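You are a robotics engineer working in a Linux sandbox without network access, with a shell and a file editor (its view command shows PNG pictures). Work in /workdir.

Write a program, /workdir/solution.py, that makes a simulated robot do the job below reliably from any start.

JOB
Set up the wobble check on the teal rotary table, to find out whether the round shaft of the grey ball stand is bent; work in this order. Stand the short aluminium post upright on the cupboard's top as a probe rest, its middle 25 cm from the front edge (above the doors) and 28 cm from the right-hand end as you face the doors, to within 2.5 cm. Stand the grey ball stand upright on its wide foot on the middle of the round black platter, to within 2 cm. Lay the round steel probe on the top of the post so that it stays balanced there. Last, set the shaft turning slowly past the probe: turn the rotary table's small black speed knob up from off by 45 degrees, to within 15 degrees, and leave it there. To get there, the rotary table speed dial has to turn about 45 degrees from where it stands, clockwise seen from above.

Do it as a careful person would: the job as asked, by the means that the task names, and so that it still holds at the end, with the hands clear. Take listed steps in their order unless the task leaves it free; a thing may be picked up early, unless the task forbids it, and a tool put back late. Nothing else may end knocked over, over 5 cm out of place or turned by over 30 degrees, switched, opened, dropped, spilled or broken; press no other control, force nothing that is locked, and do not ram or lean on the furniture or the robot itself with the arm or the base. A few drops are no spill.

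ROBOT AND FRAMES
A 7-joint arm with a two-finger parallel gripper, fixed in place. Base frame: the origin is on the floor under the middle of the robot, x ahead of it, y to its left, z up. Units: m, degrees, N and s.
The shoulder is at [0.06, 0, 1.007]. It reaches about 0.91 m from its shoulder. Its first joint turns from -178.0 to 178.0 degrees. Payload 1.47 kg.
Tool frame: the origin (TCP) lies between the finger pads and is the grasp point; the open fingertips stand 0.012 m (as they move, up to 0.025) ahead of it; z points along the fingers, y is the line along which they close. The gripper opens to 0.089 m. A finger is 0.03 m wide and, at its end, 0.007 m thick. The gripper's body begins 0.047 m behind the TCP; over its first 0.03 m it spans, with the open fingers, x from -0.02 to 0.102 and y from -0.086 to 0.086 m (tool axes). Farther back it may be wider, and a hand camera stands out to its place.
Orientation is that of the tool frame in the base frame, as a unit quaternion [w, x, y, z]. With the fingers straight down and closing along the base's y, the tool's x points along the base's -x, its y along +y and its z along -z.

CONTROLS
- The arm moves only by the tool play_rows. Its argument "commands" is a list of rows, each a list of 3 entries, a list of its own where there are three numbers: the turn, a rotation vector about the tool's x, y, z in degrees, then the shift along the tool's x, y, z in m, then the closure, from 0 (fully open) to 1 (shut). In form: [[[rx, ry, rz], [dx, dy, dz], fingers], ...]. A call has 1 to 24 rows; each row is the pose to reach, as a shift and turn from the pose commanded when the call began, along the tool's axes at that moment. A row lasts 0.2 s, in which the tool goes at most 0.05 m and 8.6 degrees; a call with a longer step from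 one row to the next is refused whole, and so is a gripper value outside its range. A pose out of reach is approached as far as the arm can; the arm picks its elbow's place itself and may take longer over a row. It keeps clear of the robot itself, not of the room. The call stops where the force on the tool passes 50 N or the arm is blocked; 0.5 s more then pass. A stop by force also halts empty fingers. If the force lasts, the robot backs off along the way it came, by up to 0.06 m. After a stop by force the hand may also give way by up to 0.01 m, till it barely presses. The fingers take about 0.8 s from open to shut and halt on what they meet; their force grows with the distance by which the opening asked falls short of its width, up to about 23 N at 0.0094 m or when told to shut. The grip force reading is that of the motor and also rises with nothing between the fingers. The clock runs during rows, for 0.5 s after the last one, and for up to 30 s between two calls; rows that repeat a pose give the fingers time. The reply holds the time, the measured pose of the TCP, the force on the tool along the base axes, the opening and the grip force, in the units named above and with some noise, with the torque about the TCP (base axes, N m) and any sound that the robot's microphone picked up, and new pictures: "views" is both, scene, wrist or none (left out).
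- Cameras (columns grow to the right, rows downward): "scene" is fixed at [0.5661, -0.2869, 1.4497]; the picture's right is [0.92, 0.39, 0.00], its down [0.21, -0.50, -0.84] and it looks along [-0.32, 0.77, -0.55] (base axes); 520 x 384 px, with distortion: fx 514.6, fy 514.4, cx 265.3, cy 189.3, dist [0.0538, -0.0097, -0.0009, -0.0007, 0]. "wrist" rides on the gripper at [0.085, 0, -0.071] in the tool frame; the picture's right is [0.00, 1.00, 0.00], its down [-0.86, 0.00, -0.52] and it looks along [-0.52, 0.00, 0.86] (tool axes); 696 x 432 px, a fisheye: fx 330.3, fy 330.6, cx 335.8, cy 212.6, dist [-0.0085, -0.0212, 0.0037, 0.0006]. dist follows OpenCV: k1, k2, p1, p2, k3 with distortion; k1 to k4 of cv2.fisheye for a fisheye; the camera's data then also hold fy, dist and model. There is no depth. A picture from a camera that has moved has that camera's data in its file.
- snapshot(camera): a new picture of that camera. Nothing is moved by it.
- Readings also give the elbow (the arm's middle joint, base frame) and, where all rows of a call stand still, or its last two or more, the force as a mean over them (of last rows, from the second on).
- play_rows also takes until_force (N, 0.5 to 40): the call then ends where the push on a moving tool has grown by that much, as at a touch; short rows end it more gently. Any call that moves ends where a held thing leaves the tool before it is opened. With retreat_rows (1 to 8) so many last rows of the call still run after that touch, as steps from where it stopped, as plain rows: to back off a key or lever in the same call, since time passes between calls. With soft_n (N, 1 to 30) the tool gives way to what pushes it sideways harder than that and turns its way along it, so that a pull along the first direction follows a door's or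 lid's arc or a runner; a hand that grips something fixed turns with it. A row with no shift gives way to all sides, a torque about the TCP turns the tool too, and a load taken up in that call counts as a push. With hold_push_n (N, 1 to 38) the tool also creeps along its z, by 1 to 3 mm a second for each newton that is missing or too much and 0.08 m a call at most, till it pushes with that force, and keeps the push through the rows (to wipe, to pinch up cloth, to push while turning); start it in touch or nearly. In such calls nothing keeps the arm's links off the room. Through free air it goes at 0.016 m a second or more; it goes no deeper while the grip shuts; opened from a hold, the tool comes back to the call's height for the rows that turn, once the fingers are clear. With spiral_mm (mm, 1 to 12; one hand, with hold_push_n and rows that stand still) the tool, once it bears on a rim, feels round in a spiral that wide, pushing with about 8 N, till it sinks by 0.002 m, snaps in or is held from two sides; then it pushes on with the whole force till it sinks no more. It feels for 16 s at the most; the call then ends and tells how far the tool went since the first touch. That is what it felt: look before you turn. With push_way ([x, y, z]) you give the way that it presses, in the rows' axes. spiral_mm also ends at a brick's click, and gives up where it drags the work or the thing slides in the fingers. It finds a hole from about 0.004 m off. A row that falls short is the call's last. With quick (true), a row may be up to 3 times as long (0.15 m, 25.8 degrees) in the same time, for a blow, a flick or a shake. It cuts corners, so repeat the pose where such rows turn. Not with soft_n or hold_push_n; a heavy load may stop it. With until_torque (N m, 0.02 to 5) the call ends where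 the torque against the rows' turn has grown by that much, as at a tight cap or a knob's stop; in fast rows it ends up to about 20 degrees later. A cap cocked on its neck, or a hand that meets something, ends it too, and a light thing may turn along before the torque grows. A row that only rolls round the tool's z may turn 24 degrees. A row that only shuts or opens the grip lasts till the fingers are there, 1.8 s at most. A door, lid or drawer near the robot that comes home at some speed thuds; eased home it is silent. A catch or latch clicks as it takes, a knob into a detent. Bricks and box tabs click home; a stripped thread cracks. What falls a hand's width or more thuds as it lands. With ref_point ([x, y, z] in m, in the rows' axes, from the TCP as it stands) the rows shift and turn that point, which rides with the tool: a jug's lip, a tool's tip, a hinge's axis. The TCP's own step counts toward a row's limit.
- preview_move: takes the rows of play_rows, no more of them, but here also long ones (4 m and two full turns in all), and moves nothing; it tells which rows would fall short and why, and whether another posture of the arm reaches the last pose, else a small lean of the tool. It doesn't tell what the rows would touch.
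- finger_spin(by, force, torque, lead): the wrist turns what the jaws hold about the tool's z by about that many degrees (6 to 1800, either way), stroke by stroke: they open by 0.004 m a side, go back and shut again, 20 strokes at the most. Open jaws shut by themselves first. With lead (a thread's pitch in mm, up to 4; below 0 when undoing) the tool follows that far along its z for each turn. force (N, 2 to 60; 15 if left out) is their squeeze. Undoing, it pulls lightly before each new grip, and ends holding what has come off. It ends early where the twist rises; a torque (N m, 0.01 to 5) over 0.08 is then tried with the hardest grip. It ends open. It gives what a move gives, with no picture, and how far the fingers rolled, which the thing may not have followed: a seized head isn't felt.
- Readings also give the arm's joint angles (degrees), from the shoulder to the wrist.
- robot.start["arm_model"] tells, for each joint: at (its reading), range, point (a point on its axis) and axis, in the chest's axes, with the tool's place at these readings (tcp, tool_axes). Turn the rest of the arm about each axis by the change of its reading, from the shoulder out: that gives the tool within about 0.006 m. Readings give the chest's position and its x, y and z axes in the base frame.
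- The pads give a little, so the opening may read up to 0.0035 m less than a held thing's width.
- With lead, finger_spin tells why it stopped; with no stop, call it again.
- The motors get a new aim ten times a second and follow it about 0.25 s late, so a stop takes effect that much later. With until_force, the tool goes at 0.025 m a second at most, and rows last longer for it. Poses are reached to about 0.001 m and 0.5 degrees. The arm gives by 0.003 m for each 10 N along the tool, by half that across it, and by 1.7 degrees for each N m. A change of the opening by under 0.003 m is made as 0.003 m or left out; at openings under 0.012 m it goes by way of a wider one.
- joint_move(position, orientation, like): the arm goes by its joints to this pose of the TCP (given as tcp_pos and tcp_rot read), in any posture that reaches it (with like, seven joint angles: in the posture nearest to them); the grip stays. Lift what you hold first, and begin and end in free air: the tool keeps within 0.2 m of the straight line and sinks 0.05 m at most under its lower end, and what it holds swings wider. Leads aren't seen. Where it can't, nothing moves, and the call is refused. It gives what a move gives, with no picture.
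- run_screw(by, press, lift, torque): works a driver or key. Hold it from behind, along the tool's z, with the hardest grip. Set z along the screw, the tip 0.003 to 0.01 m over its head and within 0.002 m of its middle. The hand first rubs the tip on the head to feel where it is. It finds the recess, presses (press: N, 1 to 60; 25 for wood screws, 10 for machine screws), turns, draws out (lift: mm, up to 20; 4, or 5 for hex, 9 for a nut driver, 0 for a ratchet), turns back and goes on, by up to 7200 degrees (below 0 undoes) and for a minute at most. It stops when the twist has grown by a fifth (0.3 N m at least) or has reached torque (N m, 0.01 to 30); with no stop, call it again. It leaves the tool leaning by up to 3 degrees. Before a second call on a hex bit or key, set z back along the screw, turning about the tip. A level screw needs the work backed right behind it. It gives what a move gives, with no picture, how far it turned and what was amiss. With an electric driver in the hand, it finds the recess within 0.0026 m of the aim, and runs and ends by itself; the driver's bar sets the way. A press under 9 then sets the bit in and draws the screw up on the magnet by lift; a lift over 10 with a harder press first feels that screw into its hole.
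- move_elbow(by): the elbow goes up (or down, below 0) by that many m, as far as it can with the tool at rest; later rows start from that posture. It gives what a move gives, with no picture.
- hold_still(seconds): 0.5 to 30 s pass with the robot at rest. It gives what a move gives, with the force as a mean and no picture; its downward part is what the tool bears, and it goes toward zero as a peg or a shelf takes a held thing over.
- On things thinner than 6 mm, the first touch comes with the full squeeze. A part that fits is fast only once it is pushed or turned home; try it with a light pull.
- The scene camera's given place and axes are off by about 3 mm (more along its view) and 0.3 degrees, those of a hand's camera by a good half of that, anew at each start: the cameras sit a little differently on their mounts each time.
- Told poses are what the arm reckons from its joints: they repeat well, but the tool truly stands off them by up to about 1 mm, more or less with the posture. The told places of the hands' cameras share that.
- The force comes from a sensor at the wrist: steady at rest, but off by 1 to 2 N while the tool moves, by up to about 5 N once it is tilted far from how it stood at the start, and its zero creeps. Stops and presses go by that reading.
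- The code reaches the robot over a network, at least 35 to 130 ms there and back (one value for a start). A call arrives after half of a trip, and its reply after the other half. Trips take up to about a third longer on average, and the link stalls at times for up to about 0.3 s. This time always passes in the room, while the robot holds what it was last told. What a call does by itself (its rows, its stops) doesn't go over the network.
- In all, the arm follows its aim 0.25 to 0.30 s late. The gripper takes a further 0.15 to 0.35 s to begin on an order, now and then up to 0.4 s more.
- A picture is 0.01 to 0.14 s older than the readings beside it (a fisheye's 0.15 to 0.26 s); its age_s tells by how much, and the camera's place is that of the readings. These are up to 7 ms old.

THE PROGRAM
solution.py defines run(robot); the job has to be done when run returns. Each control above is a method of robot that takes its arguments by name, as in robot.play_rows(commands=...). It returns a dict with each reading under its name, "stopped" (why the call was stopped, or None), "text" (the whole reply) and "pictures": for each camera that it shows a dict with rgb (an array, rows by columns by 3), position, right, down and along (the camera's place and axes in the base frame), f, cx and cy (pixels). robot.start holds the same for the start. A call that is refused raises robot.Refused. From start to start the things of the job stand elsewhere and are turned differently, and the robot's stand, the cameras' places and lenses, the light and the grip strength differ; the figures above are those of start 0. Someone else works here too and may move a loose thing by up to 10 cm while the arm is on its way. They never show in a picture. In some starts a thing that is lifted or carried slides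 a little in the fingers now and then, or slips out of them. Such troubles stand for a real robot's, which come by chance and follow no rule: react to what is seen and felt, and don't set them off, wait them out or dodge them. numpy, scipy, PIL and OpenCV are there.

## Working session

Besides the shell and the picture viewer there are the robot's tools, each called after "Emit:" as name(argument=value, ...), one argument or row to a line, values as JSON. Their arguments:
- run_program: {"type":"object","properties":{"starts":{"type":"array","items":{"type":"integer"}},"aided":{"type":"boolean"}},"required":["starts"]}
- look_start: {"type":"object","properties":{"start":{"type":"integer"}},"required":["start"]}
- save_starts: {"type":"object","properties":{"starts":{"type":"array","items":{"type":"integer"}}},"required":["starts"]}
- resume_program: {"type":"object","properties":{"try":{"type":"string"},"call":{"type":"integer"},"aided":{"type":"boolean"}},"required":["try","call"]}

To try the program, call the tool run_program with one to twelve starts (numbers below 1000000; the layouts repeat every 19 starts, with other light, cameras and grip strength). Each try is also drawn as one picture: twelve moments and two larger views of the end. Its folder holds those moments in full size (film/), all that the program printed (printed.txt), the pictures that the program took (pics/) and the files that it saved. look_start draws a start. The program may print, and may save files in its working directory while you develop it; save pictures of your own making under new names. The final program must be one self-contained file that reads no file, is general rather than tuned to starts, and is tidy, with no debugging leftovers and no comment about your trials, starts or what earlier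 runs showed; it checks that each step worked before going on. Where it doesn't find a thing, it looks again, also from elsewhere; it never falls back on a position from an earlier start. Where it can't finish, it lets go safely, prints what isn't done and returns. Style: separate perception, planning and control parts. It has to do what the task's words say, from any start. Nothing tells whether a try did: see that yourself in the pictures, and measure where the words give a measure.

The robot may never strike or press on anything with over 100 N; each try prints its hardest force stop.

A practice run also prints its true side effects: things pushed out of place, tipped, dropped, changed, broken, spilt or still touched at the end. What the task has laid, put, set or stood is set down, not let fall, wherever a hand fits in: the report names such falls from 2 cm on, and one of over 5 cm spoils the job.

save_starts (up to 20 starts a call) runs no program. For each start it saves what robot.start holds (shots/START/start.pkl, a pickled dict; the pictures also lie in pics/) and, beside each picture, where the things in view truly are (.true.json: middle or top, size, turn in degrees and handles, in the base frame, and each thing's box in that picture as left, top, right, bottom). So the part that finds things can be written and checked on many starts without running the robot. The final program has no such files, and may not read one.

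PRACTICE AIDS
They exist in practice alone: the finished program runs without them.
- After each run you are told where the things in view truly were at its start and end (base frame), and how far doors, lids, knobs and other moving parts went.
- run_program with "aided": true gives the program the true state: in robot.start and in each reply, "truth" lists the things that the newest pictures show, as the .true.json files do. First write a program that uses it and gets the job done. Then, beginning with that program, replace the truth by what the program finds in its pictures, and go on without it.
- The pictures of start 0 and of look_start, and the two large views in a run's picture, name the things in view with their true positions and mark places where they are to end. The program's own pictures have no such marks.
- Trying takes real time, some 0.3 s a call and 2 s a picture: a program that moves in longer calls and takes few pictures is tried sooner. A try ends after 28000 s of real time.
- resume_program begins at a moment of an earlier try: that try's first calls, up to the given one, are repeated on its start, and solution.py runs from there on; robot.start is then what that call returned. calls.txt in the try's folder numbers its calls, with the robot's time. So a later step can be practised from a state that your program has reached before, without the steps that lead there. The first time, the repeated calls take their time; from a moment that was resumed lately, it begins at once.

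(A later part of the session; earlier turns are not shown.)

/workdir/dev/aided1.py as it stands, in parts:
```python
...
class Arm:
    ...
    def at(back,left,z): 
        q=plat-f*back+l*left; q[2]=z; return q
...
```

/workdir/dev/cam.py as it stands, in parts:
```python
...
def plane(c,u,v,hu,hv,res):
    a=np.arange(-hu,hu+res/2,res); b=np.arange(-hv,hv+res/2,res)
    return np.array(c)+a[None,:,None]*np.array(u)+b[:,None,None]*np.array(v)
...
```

Emit:
run_program(
  starts=[1,2,3,4,7,16],
  aided=true,
)

```text
start 1: the program ran to its end; ended at 97 s after 79 calls; force stops 0; side effects: probe was dropped, not set down; picture: runs/004_start1/film.png
truly, at the start (base frame, m): short aluminium post middle [0.492, 0.263, 0.924], turned -111.0 degrees; side cupboard top top [0.506, 0.77, 0.82], turned -90.0 degrees; grey ball stand middle [0.455, 0.423, 0.851], turned -155.0 degrees; platter top top [0.525, 0.27, 0.884], turned 180.0 degrees; steel probe middle [0.363, 0.45, 0.828], turned 12.0 degrees; short post top top [0.492, 0.263, 0.964], turned -123.0 degrees; rotary table speed dial middle [0.4, 0.27, 0.887], turned to 0.0 degrees (shut 0.0, open 180.0); rotary table platter middle [0.525, 0.27, 0.88], turned to 0.0 degrees (shut 0.0, open 360.0); rotary table middle [0.48, 0.27, 0.847], turned 180.0 degrees
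truly, at the end (base frame, m): short aluminium post middle [0.532, 0.4, 0.86], turned -91.0 degrees; side cupboard top top [0.506, 0.77, 0.82], turned -90.0 degrees; grey ball stand middle [0.489, 0.491, 0.851], turned -160.0 degrees; platter top top [0.525, 0.27, 0.884], turned 180.0 degrees; steel probe middle [0.349, 0.478, 0.828], turned 18.0 degrees; short post top top [0.532, 0.4, 0.9], turned -103.0 degrees; rotary table speed dial middle [0.4, 0.27, 0.887], turned to 45.5 degrees (shut 0.0, open 180.0); rotary table platter middle [0.525, 0.27, 0.88], turned to -0.4 degrees (shut 0.0, open 360.0); rotary table middle [0.48, 0.27, 0.847], turned 180.0 degrees; rotary table plug middle [0.738, 0.41, 0.95], turned -90.0 degrees; battery charger middle [0.42, 0.59, 0.833], turned 180.0 degrees; rotary table cord middle [0.681, 0.354, 0.845]; charger plug middle [0.738, 0.55, 0.95], turned -90.0 degrees; charger cord middle [0.624, 0.58, 0.84]; white rechargeable battery middle [0.37, 0.722, 0.831], turned 180.0 degrees
truly, parts that move: rotary table speed dial turns from 0 (shut) to 180 (open) degrees: 0 at the start, 0 to 45.5 on the way, 45.5 at the end; rotary table platter turns from 0 (shut) to 360 (open) degrees: 0 at the start, -0.5 to 0 on the way, -0.4 at the end; right charger spring contact slides from 0 (shut) to 3 (open) mm: -0 at the start, -0 to -0 on the way, -0 at the end; left charger spring contact slides from 0 (shut) to 3 (open) mm: -0 at the start, -0 to -0 on the way, -0 at the end

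start 2: the program ran to its end; ended at 96 s after 79 calls; force stops 0; side effects: none; picture: runs/004_start2/film.png
truly, at the start (base frame, m): short aluminium post middle [0.499, 0.292, 0.924], turned 34.0 degrees; side cupboard top top [0.506, 0.77, 0.82], turned -90.0 degrees; grey ball stand middle [0.441, 0.408, 0.851], turned 159.0 degrees; platter top top [0.525, 0.27, 0.884], turned 180.0 degrees; steel probe middle [0.35, 0.45, 0.828], turned -90.0 degrees; short post top top [0.499, 0.292, 0.964], turned 22.0 degrees; rotary table speed dial middle [0.4, 0.27, 0.887], turned to 0.0 degrees (shut 0.0, open 180.0)
truly, at the end (base frame, m): short aluminium post middle [0.532, 0.401, 0.86], turned 0.0 degrees; side cupboard top top [0.506, 0.77, 0.82], turned -90.0 degrees; grey ball stand middle [0.505, 0.469, 0.851], turned 160.0 degrees; platter top top [0.525, 0.27, 0.884], turned 180.0 degrees; steel probe middle [0.535, 0.4, 0.908], turned -90.0 degrees; short post top top [0.532, 0.401, 0.9], turned -12.0 degrees; rotary table speed dial middle [0.4, 0.27, 0.887], turned to 45.5 degrees (shut 0.0, open 180.0); rotary table platter middle [0.525, 0.27, 0.88], turned to -0.1 degrees (shut 0.0, open 360.0); rotary table middle [0.48, 0.27, 0.847], turned 180.0 degrees; right charger spring contact middle [0.396, 0.562, 0.844], slid to -0.0 (shut 0.0, open 0.003); rotary table plug middle [0.738, 0.41, 0.95], turned -90.0 degrees; battery charger middle [0.42, 0.59, 0.833], turned 180.0 degrees; rotary table cord middle [0.681, 0.354, 0.845]; charger plug middle [0.738, 0.55, 0.95], turned -90.0 degrees; charger cord middle [0.624, 0.58, 0.84]; white rechargeable battery middle [0.37, 0.722, 0.831], turned 180.0 degrees
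truly, parts that move: rotary table speed dial turns from 0 (shut) to 180 (open) degrees: 0 at the start, 0 to 45.5 on the way, 45.5 at the end; rotary table platter turns from 0 (shut) to 360 (open) degrees: -0 at the start, -0.4 to -0 on the way, -0.1 at the end; right charger spring contact slides from 0 (shut) to 3 (open) mm: -0 at the start, -0 to -0 on the way, -0 at the end; left charger spring contact slides from 0 (shut) to 3 (open) mm: -0 at the start, -0 to -0 on the way, -0 at the end; right side cupboard door turns from 0 (shut) to 108 (open) degrees: 0 at the start, 0 to 0 on the way, 0 at the end

start 3: the program ran to its end; ended at 97 s after 79 calls; force stops 0; side effects: probe was dropped, not set down; picture: runs/004_start3/film.png
truly, at the start (base frame, m): short aluminium post middle [0.508, 0.158, 0.924], turned -2.0 degrees; side cupboard top top [0.506, 0.67, 0.82], turned -90.0 degrees; grey ball stand middle [0.453, 0.362, 0.851], turned 97.0 degrees; platter top top [0.525, 0.17, 0.884], turned 180.0 degrees; steel probe middle [0.36, 0.331, 0.828], turned 55.0 degrees; short post top top [0.508, 0.158, 0.964], turned -14.0 degrees; rotary table speed dial middle [0.4, 0.17, 0.887], turned to 0.0 degrees (shut 0.0, open 180.0); right charger spring contact middle [0.396, 0.462, 0.844], slid to -0.0 (shut 0.0, open 0.003); battery charger middle [0.42, 0.49, 0.833], turned 180.0 degrees
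truly, at the end (base frame, m): short aluminium post middle [0.532, 0.302, 0.86], turned 0.0 degrees; side cupboard top top [0.506, 0.67, 0.82], turned -90.0 degrees; grey ball stand middle [0.525, 0.169, 0.915], turned 96.0 degrees; platter top top [0.525, 0.17, 0.884], turned 172.0 degrees; steel probe middle [0.493, 0.302, 0.828], turned 79.0 degrees; short post top top [0.532, 0.302, 0.9], turned -12.0 degrees; rotary table speed dial middle [0.4, 0.17, 0.887], turned to 45.1 degrees (shut 0.0, open 180.0); rotary table platter middle [0.525, 0.17, 0.88], turned to -7.8 degrees (shut 0.0, open 360.0); rotary table middle [0.48, 0.17, 0.847], turned 180.0 degrees; right charger spring contact middle [0.396, 0.462, 0.844], slid to -0.0 (shut 0.0, open 0.003); rotary table plug middle [0.738, 0.31, 0.95], turned -90.0 degrees; battery charger middle [0.42, 0.49, 0.833], turned 180.0 degrees; rotary table cord middle [0.681, 0.254, 0.845]; charger plug middle [0.738, 0.45, 0.95], turned -90.0 degrees; charger cord middle [0.624, 0.48, 0.84]; white rechargeable battery middle [0.37, 0.622, 0.831], turned 180.0 degrees
truly, parts that move: rotary table speed dial turns from 0 (shut) to 180 (open) degrees: 0 at the start, 0 to 45.1 on the way, 45.1 at the end; right charger spring contact slides from 0 (shut) to 3 (open) mm: -0 at the start, -0 to -0 on the way, -0 at the end; rotary table platter turns from 0 (shut) to 360 (open) degrees: 0 at the start, -7.8 to 0.4 on the way, -7.8 at the end; left charger spring contact slides from 0 (shut) to 3 (open) mm: -0 at the start, -0 to -0 on the way, -0 at the end; right side cupboard door turns from 0 (shut) to 108 (open) degrees: 0 at the start, 0 to 0 on the way, 0 at the end

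start 4: the program ran to its end; ended at 105 s after 79 calls; force stops 0; side effects: none; picture: runs/004_start4/film.png
truly, at the start (base frame, m): short aluminium post middle [0.527, 0.255, 0.924], turned -138.0 degrees; side cupboard top top [0.506, 0.72, 0.82], turned -90.0 degrees; grey ball stand middle [0.456, 0.362, 0.851], turned -107.0 degrees; platter top top [0.525, 0.22, 0.884], turned 180.0 degrees; steel probe middle [0.358, 0.389, 0.828], turned 44.0 degrees; short post top top [0.527, 0.255, 0.964], turned -150.0 degrees; rotary table speed dial middle [0.4, 0.22, 0.887], turned to 0.0 degrees (shut 0.0, open 180.0); rotary table platter middle [0.525, 0.22, 0.88], turned to -0.0 degrees (shut 0.0, open 360.0); rotary table middle [0.48, 0.22, 0.847], turned 180.0 degrees
truly, at the end (base frame, m): short aluminium post middle [0.53, 0.35, 0.86], turned 180.0 degrees; side cupboard top top [0.506, 0.72, 0.82], turned -90.0 degrees; grey ball stand middle [0.477, 0.421, 0.851], turned -107.0 degrees; platter top top [0.525, 0.22, 0.884], turned 180.0 degrees; steel probe middle [0.529, 0.35, 0.908], turned 90.0 degrees; short post top top [0.53, 0.35, 0.9], turned 168.0 degrees; rotary table speed dial middle [0.4, 0.22, 0.887], turned to 44.6 degrees (shut 0.0, open 180.0); rotary table platter middle [0.525, 0.22, 0.88], turned to -0.4 degrees (shut 0.0, open 360.0); rotary table middle [0.48, 0.22, 0.847], turned 180.0 degrees; rotary table plug middle [0.738, 0.36, 0.95], turned -90.0 degrees; battery charger middle [0.42, 0.54, 0.833], turned 180.0 degrees; rotary table cord middle [0.681, 0.304, 0.845]; charger plug middle [0.738, 0.5, 0.95], turned -90.0 degrees; charger cord middle [0.624, 0.53, 0.84]; white rechargeable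 battery middle [0.37, 0.672, 0.831], turned 180.0 degrees
truly, parts that move: rotary table speed dial turns from 0 (shut) to 180 (open) degrees: 0 at the start, 0 to 44.6 on the way, 44.6 at the end; rotary table platter turns from 0 (shut) to 360 (open) degrees: -0 at the start, -0.4 to -0 on the way, -0.4 at the end; right charger spring contact slides from 0 (shut) to 3 (open) mm: -0 at the start, -0 to -0 on the way, -0 at the end; left charger spring contact slides from 0 (shut) to 3 (open) mm: -0 at the start, -0 to -0 on the way, -0 at the end; right side cupboard door turns from 0 (shut) to 108 (open) degrees: 0 at the start, 0 to 0 on the way, 0 at the end

start 7: the program ran to its end; ended at 96 s after 79 calls; force stops 0; side effects: none; picture: runs/004_start7/film.png
truly, at the start (base frame, m): short aluminium post middle [0.579, 0.227, 0.924], turned 111.0 degrees; side cupboard top top [0.506, 0.72, 0.82], turned -90.0 degrees; grey ball stand middle [0.494, 0.42, 0.851], turned -73.0 degrees; platter top top [0.525, 0.22, 0.884], turned 180.0 degrees; steel probe middle [0.4, 0.401, 0.828], turned -76.0 degrees; short post top top [0.579, 0.227, 0.964], turned 99.0 degrees; rotary table speed dial middle [0.4, 0.22, 0.887], turned to 0.0 degrees (shut 0.0, open 180.0); rotary table platter middle [0.525, 0.22, 0.88], turned to -0.0 degrees (shut 0.0, open 360.0); rotary table middle [0.48, 0.22, 0.847], turned 180.0 degrees; battery charger middle [0.42, 0.54, 0.833], turned -180.0 degrees
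truly, at the end (base frame, m): short aluminium post middle [0.53, 0.35, 0.86], turned 90.0 degrees; side cupboard top top [0.506, 0.72, 0.82], turned -90.0 degrees; grey ball stand middle [0.525, 0.22, 0.915], turned -74.0 degrees; platter top top [0.525, 0.22, 0.884], turned 179.0 degrees; steel probe middle [0.529, 0.35, 0.908], turned -90.0 degrees; short post top top [0.53, 0.35, 0.9], turned 78.0 degrees; rotary table speed dial middle [0.4, 0.22, 0.887], turned to 45.4 degrees (shut 0.0, open 180.0); rotary table platter middle [0.525, 0.22, 0.88], turned to -0.5 degrees (shut 0.0, open 360.0); rotary table middle [0.48, 0.22, 0.847], turned -180.0 degrees; rotary table plug middle [0.738, 0.36, 0.95], turned -90.0 degrees; battery charger middle [0.42, 0.54, 0.833], turned -180.0 degrees; rotary table cord middle [0.681, 0.304, 0.845]; charger plug middle [0.738, 0.5, 0.95], turned -90.0 degrees; charger cord middle [0.623, 0.53, 0.84]
truly, parts that move: rotary table speed dial turns from 0 (shut) to 180 (open) degrees: 0 at the start, 0 to 45.4 on the way, 45.4 at the end; rotary table platter turns from 0 (shut) to 360 (open) degrees: -0 at the start, -0.5 to -0 on the way, -0.5 at the end; right charger spring contact slides from 0 (shut) to 3 (open) mm: -0 at the start, -0 to -0 on the way, -0 at the end; left charger spring contact slides from 0 (shut) to 3 (open) mm: -0 at the start, -0 to -0 on the way, -0 at the end

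start 16: the program did not end by itself; ended at 42397 s after 53965 calls; force stops 0; side effects: none; picture: runs/004_start16/film.png
truly, at the start (base frame, m): short aluminium post middle [0.575, 0.282, 0.924], turned 73.0 degrees; side cupboard top top [0.202, 0.584, 0.82], turned -45.0 degrees; grey ball stand middle [0.396, 0.365, 0.851], turned 121.0 degrees; platter top top [0.569, 0.244, 0.884], turned -135.0 degrees; steel probe middle [0.344, 0.271, 0.828], turned -131.0 degrees; short post top top [0.575, 0.282, 0.964], turned 61.0 degrees; rotary table speed dial middle [0.481, 0.156, 0.887], turned to 0.0 degrees (shut 0.0, open 180.0); rotary table middle [0.537, 0.212, 0.847], turned -135.0 degrees; rotary table platter middle [0.569, 0.244, 0.88], turned to -0.0 degrees (shut 0.0, open 360.0)
truly, at the end (base frame, m): short aluminium post middle [0.575, 0.282, 0.924], turned 73.0 degrees; side cupboard top top [0.202, 0.584, 0.82], turned -45.0 degrees; grey ball stand middle [0.396, 0.365, 0.851], turned 121.0 degrees; platter top top [0.569, 0.244, 0.884], turned -135.0 degrees; steel probe middle [0.344, 0.271, 0.828], turned -131.0 degrees; short post top top [0.575, 0.282, 0.964], turned 61.0 degrees; rotary table speed dial middle [0.481, 0.156, 0.887], turned to 0.0 degrees (shut 0.0, open 180.0); rotary table platter middle [0.569, 0.244, 0.88], turned to -0.0 degrees (shut 0.0, open 360.0); rotary table middle [0.537, 0.212, 0.847], turned -135.0 degrees; rotary table plug middle [0.621, 0.494, 0.95], turned -45.0 degrees; rotary table cord middle [0.619, 0.414, 0.845]; battery charger middle [0.269, 0.396, 0.833], turned -135.0 degrees; left charger spring contact middle [0.232, 0.399, 0.844], slid to -0.0 (shut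 0.0, open 0.003); charger plug middle [0.522, 0.593, 0.95], turned -45.0 degrees; charger cord middle [0.419, 0.533, 0.84]
truly, parts that move: rotary table speed dial turns from 0 (shut) to 180 (open) degrees: 0 at the start, 0 to 0 on the way, 0 at the end; rotary table platter turns from 0 (shut) to 360 (open) degrees: -0 at the start, -0 to -0 on the way, -0 at the end; left charger spring contact slides from 0 (shut) to 3 (open) mm: -0 at the start, -0 to -0 on the way, -0 at the end
```

```bash
cd /workdir; head -c 1500 runs/004_start16/log.txt; head -n 8 runs/004_start16/calls.txt | cut -c1-400; tail -n 2 runs/004_start16/calls.txt | cut -c1-400; du -sh runs/004_start16; for s in 1 3; do echo == $s; sed -e 's/ q \[.*\] stop/ stop/' -e 's/M \[[^]]*\]//' -e 's/stopped in row/row/' -e 's/short aluminium //' runs/004_start$s/log.txt | cut -c1-120 | uniq | tail -n +7; done
```

```text
   TRUTH short aluminium post [0.575, 0.282, 0.924] 73.0 0
   TRUTH grey ball stand [0.396, 0.365, 0.851] 121.0 0
   TRUTH steel probe [0.344, 0.271, 0.828] -131.0 0
EXTRA {'out of reach, approached as far as the arm can': 'row 7 (row 7: joint 7 at its end (1 is at the shoulder); short by 0.024 m and 9.0 degrees)'} None
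   TRUTH short aluminium post [0.575, 0.282, 0.924] 73.0 0
   TRUTH grey ball stand [0.396, 0.365, 0.851] 121.0 0
   TRUTH steel probe [0.344, 0.271, 0.828] -131.0 0
EXTRA {'out of reach, approached as far as the arm can': "row 1 (row 1: the arm would meet the robot's body; short by 0.032 m and 4.0 degrees)"} None
   TRUTH short aluminium post [0.575, 0.282, 0.924] 73.0 0
EXTRA {'out of reach, approached as far as the arm can': "row 1 (row 1: the arm would meet the robot's body; short by 0.033 m and 4.0 degrees)"} None
   TRUTH short aluminium post [0.575, 0.282, 0.924] 73.0 0
EXTRA {'out of reach, approached as far as the arm can': "row 2 (row 2: the arm would meet the robot's body; short by 0.005 m and 0.0 degrees)"} None
EXTRA {'out of reach, approached as far as the arm can': "row 2 (row 2: the arm would meet the robot's body; short by 0.005 m and 0.0 degrees)"} None
EXTRA {'out of reach, approached as far as the arm can': "row 1 (row 1: the arm would meet the robot's body; short by 0.005 m and 0.0 degrees)"} None
EXTRA {'out of reach, approached as far as the arm can': "row 1 (row 1: the arm would meet the robot's body; short by 0.005 m and 0.0 degrees)"}1 6.6 s joint_move
2 6.7 s snapshot
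3 8.9 s play_rows
4 9.0 s snapshot
5 9.8 s play_rows
6 9.9 s snapshot
7 11.1 s play_rows
8 11.9 s play_rows
53964 42396.2 s play_rows
53965 42396.9 s play_rows
19M	runs/004_start16
== 1
   TRUTH post [0.492, 0.263, 0.924] -111.0 0
down t 10.8 p [0.4915, 0.2629, 0.9381] F [0.3, 0.3, -0.1]  w 0.07 g 0.1 stop None {}
grip t 12.7 p [0.4916, 0.2629, 0.9385] F [0.4, 0.1, 0.0]  w 0.04 g 27.7 stop None {}
   TRUTH post [0.492, 0.263, 0.924] -111.0 0
lift t 14.0 p [0.4912, 0.263, 0.968] F [0.3, 0.2, -1.5]  w 0.04 g 27.4 stop None {}
   TRUTH post [0.491, 0.263, 0.954] -111.0 0
up t 14.8 p [0.4913, 0.2631, 0.9702] F [0.3, 0.1, -1.3]  w 0.04 g 28.0 stop None {}
over t 17.0 p [0.53, 0.4005, 0.9697] F [0.3, 0.3, -1.2]  w 0.04 g 28.3 stop None {}
near t 18.6 p [0.53, 0.3994, 0.8847] F [0.2, 0.1, -0.9]  w 0.04 g 28.3 stop None {}
   TRUTH post [0.53, 0.399, 0.87] -90.0 1
EXTRA {'row 15': "the force on the tool changed by as much as was asked; the commanded pose now lies on the row's line, 
touch t 22.2 p [0.5299, 0.3997, 0.8745] F [0.4, 0.1, 0.1]  w 0.04 g 27.3 stop row 15: the force on the tool changed by a
open t 23.8 p [0.5299, 0.3997, 0.8745] F [0.2, 0.0, 0.1]  w 0.0455 g 0.0 stop None {}
   TRUTH post [0.53, 0.399, 0.86] -90.0 0
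   TRUTH grey ball stand [0.455, 0.423, 0.851] -155.0 0
   TRUTH grey ball stand [0.489, 0.491, 0.851] -160.0 0
down t 34.3 p [0.455, 0.4229, 0.8735] F [0.2, 0.1, 0.3]  w 0.0497 g 0.1 stop None {}
grip t 35.9 p [0.4551, 0.4229, 0.8737] F [0.2, 0.0, 0.2]  w 0.0 g 22.4 stop None {}
   TRUTH grey ball stand [0.489, 0.491, 0.851] -160.0 0
lift t 37.2 p [0.455, 0.4235, 0.9037] F [0.3, 0.3, 0.1]  w 0.0 g 22.0 stop None {}
   TRUTH grey ball stand [0.489, 0.491, 0.851] -160.0 0
up t 38.6 p [0.4556, 0.423, 0.9801] F [0.3, 0.1, 0.0]  w 0.0 g 21.9 stop None {}
over t 41.0 p [0.5247, 0.2692, 0.9796] F [0.1, 0.1, 0.0]  w 0.0 g 22.2 stop None {}
near t 42.0 p [0.5248, 0.2708, 0.9477] F [0.2, 0.1, 0.2]  w 0.0 g 22.2 stop None {}
   TRUTH grey ball stand [0.489, 0.491, 0.851] -160.0 0
touch t 46.7 p [0.5252, 0.2699, 0.9319] F [0.1, 0.2, 0.1]  w 0.0 g 22.0 stop None {}
open t 47.9 p [0.5251, 0.2699, 0.9319] F [0.3, 0.1, 0.2]  w 0.0059 g 0.2 stop None {}
   TRUTH grey ball stand [0.489, 0.491, 0.851] -160.0 0
   TRUTH steel probe [0.363, 0.45, 0.828] 12.0 0
down t 61.1 p [0.3625, 0.4494, 0.8455] F [0.2, 0.1, 0.2]  w 0.04 g 0.0 stop None {}
grip t 62.5 p [0.3628, 0.4494, 0.8468] F [0.4, -0.3, 0.3]  w 0.016 g 28.0 stop None {}
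   TRUTH steel probe [0.364, 0.449, 0.828] 12.0 0
lift t 63.8 p [0.3628, 0.4496, 0.8765] F [0.3, -0.3, -1.1]  w 0.016 g 28.2 stop None {}
   TRUTH steel probe [0.364, 0.45, 0.858] 12.0 0
EXTRA {'row 4': 'the held thing left the tool; the commanded pose is now the measured one'} stopped in row 4: the held t
up t 65.2 p [0.3625, 0.4496, 0.9415] F [0.2, -0.1, -0.7]  w 0.0 g 22.1 stop row 4: the held thing left the tool; the com
over t 69.0 p [0.5301, 0.3992, 0.9606] F [0.2, -0.3, 0.1]  w 0.0 g 21.7 stop None {}
near t 70.0 p [0.529, 0.3983, 0.9362] F [0.1, 0.0, 0.3]  w 0.0 g 21.3 stop None {}
   TRUTH steel probe [0.349, 0.478, 0.828] 18.0 127
EXTRA {'row 20': "the force on the tool changed by as much as was asked; the commanded pose now lies on the row's line, 
touch t 74.6 p [0.5303, 0.3992, 0.9247] F [0.2, -0.2, 0.6]  w 0.0 g 21.9 stop row 20: the force on the tool changed by a
open t 76.1 p [0.5303, 0.3987, 0.9252] F [-0.2, 0.1, 1.4]  w 0.0059 g 0.0 stop None {}
   TRUTH steel probe [0.349, 0.478, 0.828] 18.0 127
down t 87.7 p [0.3999, 0.2709, 0.9041] F [0.2, 0.2, 0.2]  w 0.05 g 0.1 stop None {}
grip t 89.1 p [0.3997, 0.2701, 0.9043] F [-0.3, -0.8, 0.7]  w 0.0275 g 27.9 stop None {}
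turn t 92.2 p [0.3999, 0.2704, 0.9041] F [0.9, 0.4, 0.1]  w 0.0275 g 28.1 stop None {}
{'name': 'rotary table speed dial', 'centre': [0.4, 0.27, 0.887], 'handles': [[0.4, 0.27, 0.891]], 'moves': 'turns', 'ax
   TRUTH post [0.532, 0.4, 0.86] -91.0 0
   TRUTH grey ball stand [0.489, 0.491, 0.851] -160.0 0
   TRUTH steel probe [0.349, 0.478, 0.828] 18.0 127
== 3
   TRUTH post [0.508, 0.158, 0.924] -2.0 0
down t 12.6 p [0.5085, 0.1579, 0.9386] F [-0.3, -0.3, 0.1]  w 0.0701 g 0.0 stop None {}
grip t 14.6 p [0.5084, 0.1579, 0.9385] F [-0.4, -0.4, 0.0]  w 0.04 g 28.1 stop None {}
   TRUTH post [0.508, 0.158, 0.924] -2.0 0
lift t 16.7 p [0.5078, 0.1576, 0.9693] F [-0.8, -0.6, 2.3]  w 0.04 g 27.8 stop None {}
   TRUTH post [0.508, 0.158, 0.924] -2.0 0
up t 17.6 p [0.5078, 0.1576, 0.9693] F [-0.7, -0.6, 2.4]  w 0.04 g 27.4 stop None {}
over t 20.6 p [0.5308, 0.2999, 0.97] F [-0.5, -0.6, -1.3]  w 0.04 g 28.4 stop None {}
near t 22.2 p [0.5335, 0.3026, 0.9035] F [-3.8, -2.3, 23.9]  w 0.04 g 27.6 stop None {}
   TRUTH post [0.534, 0.303, 0.86] 0.0 0
EXTRA {'row 3': "the force on the tool changed by as much as was asked; the commanded pose now lies on the row's line, a
touch t 23.4 p [0.5327, 0.3021, 0.902] F [-0.6, -0.6, -1.2]  w 0.04 g 28.1 stop row 3: the force on the tool changed by 
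open t 24.7 p [0.5323, 0.303, 0.9023] F [-0.4, -0.6, 0.0]  w 0.0456 g 0.1 stop None {}
   TRUTH post [0.532, 0.302, 0.86] 0.0 0
   TRUTH grey ball stand [0.453, 0.362, 0.851] 97.0 0
down t 34.9 p [0.4532, 0.3626, 0.874] F [-0.7, -0.6, -0.3]  w 0.0496 g 0.1 stop None {}
grip t 36.3 p [0.4533, 0.3628, 0.8742] F [-0.5, -0.4, -0.2]  w 0.0252 g 28.0 stop None {}
   TRUTH grey ball stand [0.453, 0.362, 0.851] 97.0 0
lift t 37.8 p [0.4531, 0.3632, 0.9042] F [-0.4, -0.2, -0.4]  w 0.0252 g 27.7 stop None {}
   TRUTH grey ball stand [0.453, 0.362, 0.881] 97.0 0
up t 40.0 p [0.4532, 0.3627, 0.979] F [-0.1, -0.4, -0.3]  w 0.0252 g 28.2 stop None {}
over t 42.9 p [0.5247, 0.1697, 0.9805] F [-0.3, 0.0, -0.3]  w 0.0252 g 28.2 stop None {}
near t 43.9 p [0.5247, 0.1708, 0.948] F [-0.2, -0.1, -0.2]  w 0.0252 g 28.5 stop None {}
   TRUTH grey ball stand [0.525, 0.17, 0.925] 97.0 0
EXTRA {'row 17': "the force on the tool changed by as much as was asked; the commanded pose now lies on the row's line, 
touch t 47.9 p [0.5256, 0.17, 0.9382] F [-0.6, -0.4, 0.6]  w 0.0252 g 28.1 stop row 17: the force on the tool changed by
open t 49.5 p [0.5256, 0.17, 0.9383] F [-0.5, -0.1, -0.1]  w 0.0312 g 0.1 stop None {}
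   TRUTH grey ball stand [0.525, 0.169, 0.915] 96.0 0
   TRUTH steel probe [0.36, 0.331, 0.828] 55.0 0
down t 61.9 p [0.3609, 0.3299, 0.8475] F [-0.5, -0.3, 0.1]  w 0.0404 g 0.1 stop None {}
grip t 63.5 p [0.3609, 0.3298, 0.8474] F [-0.4, -0.4, 0.1]  w 0.0156 g 27.2 stop None {}
   TRUTH steel probe [0.361, 0.33, 0.828] 55.0 5
lift t 64.8 p [0.3604, 0.3305, 0.877] F [-0.1, -0.2, -1.3]  w 0.0156 g 27.7 stop None {}
   TRUTH steel probe [0.361, 0.331, 0.858] 55.0 5
up t 66.5 p [0.3602, 0.3305, 0.9601] F [-0.5, -0.2, -1.4]  w 0.0156 g 28.4 stop None {}
EXTRA {'heard': 'thud', 'row 9': 'the held thing left the tool; the commanded pose is now the measured one'} stopped in 
over t 68.7 p [0.5205, 0.304, 0.9603] F [-0.3, -0.3, -0.3]  w 0.0 g 20.7 stop row 9: the held thing left the tool; the c
near t 69.7 p [0.5323, 0.302, 0.9371] F [-0.6, -0.6, 0.1]  w 0.0 g 20.9 stop None {}
   TRUTH steel probe [0.493, 0.302, 0.828] 79.0 179
EXTRA {'row 20': "the force on the tool changed by as much as was asked; the commanded pose now lies on the row's line, 
touch t 74.3 p [0.5321, 0.3024, 0.9247] F [-0.5, -0.5, 0.6]  w 0.0 g 21.2 stop row 20: the force on the tool changed by 
open t 75.9 p [0.532, 0.3026, 0.9255] F [-0.9, -0.2, 1.6]  w 0.006 g 0.3 stop None {}
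   TRUTH steel probe [0.493, 0.302, 0.828] 79.0 179
down t 87.0 p [0.4003, 0.17, 0.9032] F [-0.4, 0.0, 0.0]  w 0.0499 g 0.2 stop None {}
grip t 88.9 p [0.4002, 0.1701, 0.903] F [-0.1, -0.3, 0.0]  w 0.0276 g 27.9 stop None {}
turn t 92.0 p [0.4002, 0.1702, 0.9029] F [-0.8, 0.1, 1.6]  w 0.0276 g 27.8 stop None {}
{'name': 'rotary table speed dial', 'centre': [0.4, 0.17, 0.887], 'handles': [[0.4, 0.17, 0.891]], 'moves': 'turns', 'ax
   TRUTH post [0.532, 0.302, 0.86] 0.0 0
   TRUTH grey ball stand [0.525, 0.169, 0.915] 96.0 0
   TRUTH steel probe [0.493, 0.302, 0.828] 79.0 179
```

```bash
cd /workdir && cat > dev/chroma.py <<'E'
from cam import *
import glob
rows=[]
def feats(rgb):
    f=cv2.GaussianBlur(rgb.astype(np.float32),(0,0),1.0)
    L=f.mean(2); m=(L>50)&(L<200)
    g=np.median(f[m]/L[m][:,None],axis=0); f=f/g; L=f.mean(2)+15
    R,G,B=f[...,0],f[...,1],f[...,2]
    return ((B-R)-(G-R)/0.73)/L,(R-G)/L,(B-R)/L
def vis(x,s): 
    x=np.clip(x/s,-1,1); return (np.dstack([np.clip(1+x,0,1),1-abs(x),np.clip(1-x,0,1)])*255).astype(np.uint8)
for r,i in (('003_start0',1),('004_start1',1),('004_start2',1),('004_start3',1),('004_start4',1),('004_start7',-1)):
    L=pickle.load(open(f'runs/{r}/log.pkl','rb')); rgb=L[i]['pic']['rgb']
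    a,b,c=feats(rgb)
    rows.append(np.hstack([x[60:300,170:570] for x in (rgb,vis(a,0.12),vis(b,0.08),vis(c,0.25))]))
cv2.imwrite('dev/a.png',np.vstack(rows)[:,:,::-1])
E
python3 dev/chroma.py; for s in 2 4 7; do grep "steel probe" runs/004_start$s/log.txt | tail -n 4; done
```

```text
   TRUTH steel probe [0.533, 0.4, 0.919] -90.0 1
   TRUTH steel probe [0.535, 0.4, 0.908] -90.0 11
   TRUTH steel probe [0.535, 0.4, 0.908] -90.0 11
   TRUTH steel probe [0.535, 0.4, 0.908] -90.0 11
   TRUTH steel probe [0.53, 0.35, 0.918] 90.0 0
   TRUTH steel probe [0.529, 0.35, 0.908] 90.0 11
   TRUTH steel probe [0.529, 0.35, 0.908] 90.0 11
   TRUTH steel probe [0.529, 0.35, 0.908] 90.0 11
   TRUTH steel probe [0.53, 0.35, 0.919] -90.0 1
   TRUTH steel probe [0.529, 0.35, 0.908] -90.0 11
   TRUTH steel probe [0.529, 0.35, 0.908] -90.0 11
   TRUTH steel probe [0.529, 0.35, 0.908] -90.0 11
```

View /workdir/dev/a.png

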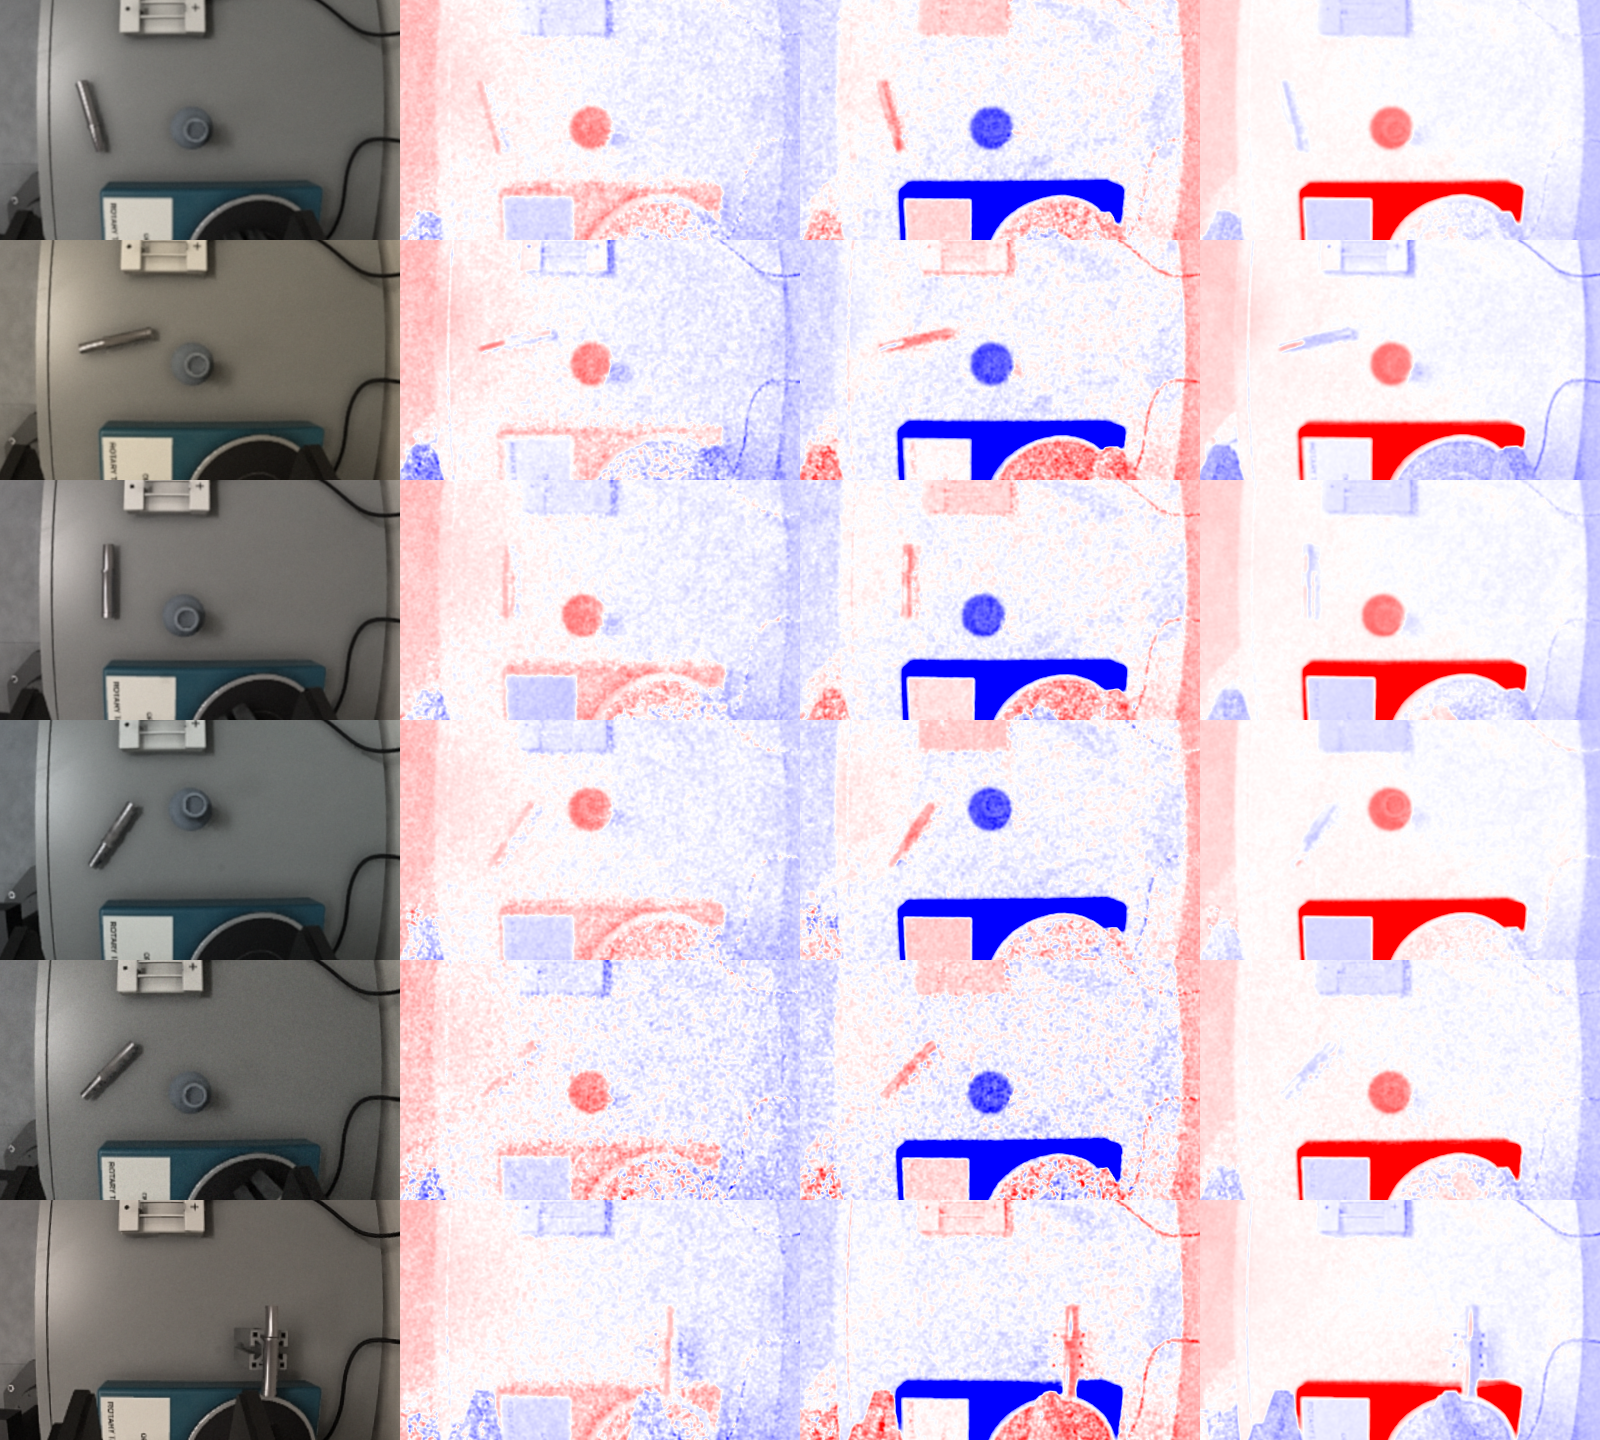

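```bash
cd /workdir && mkdir -p src && cat > src/p1_base.py <<'E'
"""Sets up the wobble check on the rotary table.

The post goes to its place on the cupboard's top, the ball stand onto the platter, the probe
onto the post, and last the speed knob is turned up. Parts: sizes, geometry, perception,
planning, control, the job. Units are m, degrees and N; points are in the base frame.
"""
from dataclasses import dataclass
from functools import cached_property

import cv2
import numpy as np
from scipy.optimize import least_squares
from scipy.spatial.transform import Rotation

# ======================================================================================
# What the job asks, and the sizes of the things
# ======================================================================================

POST_FROM_FRONT, POST_FROM_END = 0.25, 0.28
KNOB_TURN = 45.0

POST_SIDE, POST_HEIGHT = 0.040, 0.080
STAND_HEIGHT, STAND_FOOT, STAND_SHAFT = 0.062, 0.026, 0.0122    # the last two are radii
STAND_RIM, STAND_CONE = 0.004, 0.018                            # heights at which the cone begins and ends
PROBE_LENGTH, PROBE_RADIUS = 0.088, 0.008

# The rotary table in its own frame: from the middle of the platter's top, to the back, left and up.
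PLATTER_RADIUS, MAT_RADIUS = 0.080, 0.075
CASE_FRONT, CASE_BACK, CASE_SIDE, CASE_TOP, CASE_FOOT = -0.175, 0.085, 0.085, -0.009, -0.064
LABEL_FRONT, LABEL_BACK, LABEL_SIDE = -0.1675, -0.0925, 0.075
KNOB_AT, KNOB_RADIUS, KNOB_TOP = -0.125, 0.014, 0.015

CUPBOARD_DEPTH, DOOR_THICKNESS = 0.45, 0.019

MAX_OPENING = 0.089
HAND_CAMERA = np.array([0.085, 0.0, -0.071])
UP = np.array([0.0, 0.0, 1.0])


class Trouble(Exception):
    """A move or a search did not work out; the step may be tried again."""


# ======================================================================================
# Geometry
# ======================================================================================

def wrap(angle, period=360.0):
    return (angle + period / 2) % period - period / 2


def unit(vector):
    return vector / (np.linalg.norm(vector, axis=-1, keepdims=True) + 1e-12)


def level(heading):
    """The level unit vector with this heading."""
    angle = np.radians(heading)
    return np.stack([np.cos(angle), np.sin(angle), np.zeros_like(angle)], -1)


def heading_of(vector):
    return float(np.degrees(np.arctan2(vector[1], vector[0])))


def turned(rotation_vector):
    return Rotation.from_rotvec(rotation_vector, degrees=True).as_matrix()


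def about_z(angle):
    return turned(np.multiply.outer(angle, UP))


def tool_axes(heading, tilt=0.0, lean=0.0):
    """Fingers down with the camera's side toward the heading, leant sideways, then tilted camera up."""
    return about_z(heading) @ turned([180.0 + lean, 0, 0]) @ turned([0, tilt, 0])


def lattice(*ticks):
    """All combinations of the ticks, one in each row."""
    return np.stack(np.meshgrid(*ticks, indexing="ij"), -1).reshape(-1, len(ticks)).astype(float)


def span(low, high, step):
    return np.linspace(low, high, int(np.ceil((high - low) / step - 1e-9)) + 1)


@dataclass
class Pose:
    """A place and three axes (the columns); with leading dimensions, many of them."""
    at: np.ndarray
    axes: np.ndarray

    def outward(self, points):
        return points @ np.swapaxes(self.axes, -1, -2) + (self.at[:, None] if self.at.ndim > 1 else self.at)

    def inward(self, points):
        return (points - self.at) @ self.axes

    def __matmul__(self, other):
        return Pose(self.at + self.axes @ other.at, self.axes @ other.axes)

    def __getitem__(self, index):
        return Pose(self.at[index], self.axes[index])

    def inverse(self):
        return Pose(-self.at @ self.axes, self.axes.T)

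    def shifted(self, shift):
        return Pose(self.at + shift, self.axes)

    @property
    def axis(self):
        """A thing's long axis, or the way in which the fingers point."""
        return self.axes[..., 2]

    @property
    def heading(self):
        """Where the x axis points, leaving a turn about y aside."""
        return heading_of(np.cross(self.axes[:, 1], UP) * np.sign(self.axes[2, 2]))


def fingertip_reach(opening):
    """How far the fingertips stand ahead of the TCP; they swing forward as they close."""
    return np.sqrt(0.055 ** 2 - (opening / 2 - 0.009) ** 2) - 0.030


def hand_blocks(opening):
    """The hand as blocks in the tool frame, each given by its low and high corner."""
    tip, inside = fingertip_reach(opening), opening / 2
    blocks = [((-0.022, -0.052, -0.085), (0.022, 0.052, -0.047)),
              ((-0.045, -0.055, -0.200), (0.045, 0.055, -0.085)),
              ((0.066, -0.020, -0.095), (0.103, 0.020, -0.052))]
    for start, end, thickness in ((0.0, 0.012, 0.007), (0.012, 0.034, 0.013), (0.034, 0.046, 0.024),
                                  (0.046, 0.090, 0.041)):
        for low, high in ((inside, inside + thickness), (-inside - thickness, -inside)):
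            blocks.append(((-0.016, low, tip - end), (0.016, high, tip - start)))
    return np.array(blocks)


def block_points(low, high, step):
    """Points over the faces of a block."""
    points = lattice(*(span(a, b, step) for a, b in zip(low, high)))
    return points[np.any(np.isclose(points, low) | np.isclose(points, high), axis=1)]


E
cat > src/p2_view.py <<'E'
# ======================================================================================
# Perception: pictures
# ======================================================================================

def blurred(image, sigma):
    return cv2.GaussianBlur(image, (0, 0), sigma)


def ramp(values, low, high):
    return np.clip((values - low) / (high - low), 0.0, 1.0)


def sample(image, pixels):
    """The image's values at any array of pixel positions; 0 outside of it."""
    flat = pixels.reshape(-1, 2).astype(np.float32)
    padded = np.pad(flat, ((0, -len(flat) % 1024), (0, 0))).reshape(-1, 1024, 2)
    values = cv2.remap(image, padded, None, cv2.INTER_LINEAR)
    return values.reshape(-1, *image.shape[2:])[:len(flat)].reshape(pixels.shape[:-1] + image.shape[2:])


class View:
    """A picture with its camera's model; for the hand's camera also the tool's pose and opening."""

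    def __init__(self, picture, tool=None, opening=None):
        self.rgb = np.asarray(picture["rgb"], np.float32)
        self.told = Pose(np.array(picture["position"], float),
                         np.array([picture["right"], picture["down"], picture["along"]], float).T)
        self.camera = self.told
        self.focal = np.array([picture["f"], picture.get("fy", picture["f"])])
        self.middle = np.array([picture["cx"], picture["cy"]])
        self.dist = list(picture.get("dist", [])) + [0.0] * 5
        self.fisheye = picture.get("model") == "fisheye"
        self.tool, self.opening = tool, opening
        self.cast = None

    def remount(self, error):
        """Allows for the camera's shift (m) and turn (degrees) on its mount."""
        self.camera = self.told @ Pose(error[:3], turned(error[3:]))

    def project(self, points):
        local = self.camera.inward(points).astype(np.float32)
        x, y, z = local[..., 0], local[..., 1], local[..., 2]
        k = self.dist
        if self.fisheye:
            radius = np.sqrt(x * x + y * y) + 1e-9
            angle = np.minimum(np.arctan2(radius, z), 1.5)
            a2 = angle * angle
            scale = angle * (1 + a2 * (k[0] + a2 * (k[1] + a2 * (k[2] + a2 * k[3])))) / radius
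            x, y = x * scale, y * scale
        else:
            z = np.maximum(z, 1e-3)
            x, y = x / z, y / z
            r2 = np.minimum(x * x + y * y, 2.0)
            scale = 1 + r2 * (k[0] + r2 * (k[1] + r2 * k[4]))
            x, y = (x * scale + 2 * k[2] * x * y + k[3] * (r2 + 2 * x * x),
                    y * scale + 2 * k[3] * x * y + k[2] * (r2 + 2 * y * y))
        return np.stack([x * self.focal[0] + self.middle[0], y * self.focal[1] + self.middle[1]], -1)

    def rays(self, pixels):
        matrix = np.array([[self.focal[0], 0, self.middle[0]], [0, self.focal[1], self.middle[1]], [0, 0, 1]])
        pixels = np.asarray(pixels, float).reshape(-1, 1, 2)
        flat = (cv2.fisheye.undistortPoints(pixels, matrix, np.array(self.dist[:4])) if self.fisheye
                else cv2.undistortPoints(pixels, matrix, np.array(self.dist[:5])))[:, 0]
        return unit(np.c_[flat, np.ones(len(flat))] @ self.camera.axes.T)

    def on_level(self, pixels, height):
        """Where the pixels' rays meet a level plane."""
        rays = self.rays(pixels)
        return self.camera.at + rays * ((height - self.camera.at[2]) / rays[:, 2])[:, None]

    def pixel_size(self, point):
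        return np.linalg.norm(point - self.camera.at, axis=-1) / self.focal[0]

    @cached_property
    def clear(self):
        """1 where the picture shows the room, 0 on the hand and outside of the lens's circle."""
        mask = np.ones(self.rgb.shape[:2], np.uint8)
        if self.fisheye:
            rows, columns = np.indices(mask.shape)
            mask[np.hypot(columns - self.middle[0], rows - self.middle[1]) > 1.02 * self.focal[0]] = 0
        if self.tool is not None:
            blocks = hand_blocks(self.opening)
            for low, high in blocks[blocks[:, 0, 0] < 0]:
                outline = self.project(self.tool.outward(block_points(low, high, 0.02)))
                cv2.fillConvexPoly(mask, cv2.convexHull(np.round(outline).astype(np.int32)), 0)
        return cv2.erode(mask, np.ones((5, 5), np.uint8), borderValue=0).astype(np.float32)

    @cached_property
    def colour(self):
        """The picture without its colour cast: the one given, or else that of its middle tones."""
        soft = blurred(self.rgb, 1.0)
        cast = self.cast
        if cast is None:
            tones = soft[(self.clear > 0) & (soft.mean(2) > 45) & (soft.mean(2) < 230)]
            cast = np.median(tones / tones.mean(1, keepdims=True), axis=0) if len(tones) else np.ones(3)
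        return (soft / cast).astype(np.float32)

    def chroma(self, plus, minus):
        return (self.colour[..., plus] - self.colour[..., minus]) / (self.colour.mean(2) + 15)

    @cached_property
    def light(self):
        return np.log(blurred(self.rgb.mean(2), 0.6) + 15)

    @cached_property
    def teal(self):
        return ramp(self.chroma(1, 0), 0.12, 0.28) * ramp(self.chroma(2, 0), 0.2, 0.4)

    @cached_property
    def slate(self):
        """How much each pixel has the blue-grey of the ball stand."""
        blue, green = self.chroma(2, 0), self.chroma(1, 0)
        return (ramp(blue, 0.04, 0.10) * ramp(0.68 * blue - green, -0.005, 0.02)
                * ramp(green, 0.17, 0.12) * ramp(self.colour.mean(2), 20, 35))


E
cat > dev/lib.py <<'E'
import glob,pickle,json,types,sys,numpy as np,cv2
src=''.join(open(f).read() for f in sorted(glob.glob('/workdir/src/p*.py')))
S=types.ModuleType('S'); sys.modules['S']=S; exec(compile(src,'solution','exec'),S.__dict__)
from S import *
def rot_of(q): return Rotation.from_quat([q[1],q[2],q[3],q[0]]).as_matrix()
def load(run):
    L=pickle.load(open(f'/workdir/runs/{run}/log.pkl','rb'))
    for l in L: l['v']=View(l['pic'],Pose(l['p'],l['R']),l['w'])
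    return L
def start(s):
    d=pickle.load(open(f'/workdir/shots/{s}/start.pkl','rb')); T={}
    for c in ('scene','wrist'):
        for t in json.load(open(f'/workdir/shots/{s}/pics/000_{c}.true.json'))['things']: T[t['name']]=t
    return [View(d['pictures']['scene']),View(d['pictures']['wrist'],Pose(np.array(d['tcp_pos']),rot_of(d['tcp_rot'])),d['width'])],T
RUNS=['003_start0','004_start1','004_start2','004_start3','004_start4','004_start7']
def dots(im,px,col,sc=1):
    for x,y in np.asarray(px).reshape(-1,2):
        x,y=int(round((x+.5)*sc-.5)),int(round((y+.5)*sc-.5))
        if 0<=x<im.shape[1] and 0<=y<im.shape[0]: im[y,x]=col
def sheet(ims,n,name='a'):
    ims=list(ims)
    while len(ims)%n: ims.append(ims[0]*0)
    cv2.imwrite(f'/workdir/dev/{name}.png',np.vstack([np.hstack(ims[i:i+n]) for i in range(0,len(ims),n)]).astype(np.uint8)[:,:,::-1])
PN,SN,RN='short aluminium post','grey ball stand','steel probe'
E
cat > dev/t1.py <<'E'
from lib import *
L=load(RUNS[0]); ims=[]
for i in (2,7,14,17):
    l=L[i]; v=l['v']; im=(255*(v.rgb/255)**0.6).astype(np.uint8)
    im[cv2.Canny((v.clear*255).astype(np.uint8),10,20)>0]=(255,0,0)
    c=np.array(l['truth'][SN]['centre'])
    for h,r in ((0,STAND_FOOT),(STAND_RIM,STAND_FOOT),(STAND_CONE,STAND_SHAFT),(STAND_HEIGHT,STAND_SHAFT)):
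        dots(im,v.project(c+UP*(h-0.031)+r*level(np.arange(0,360,6.))),(255,255,0))
    ims.append(im)
sheet(ims,2)
E
python3 dev/t1.py
```

```text
(no output)
```

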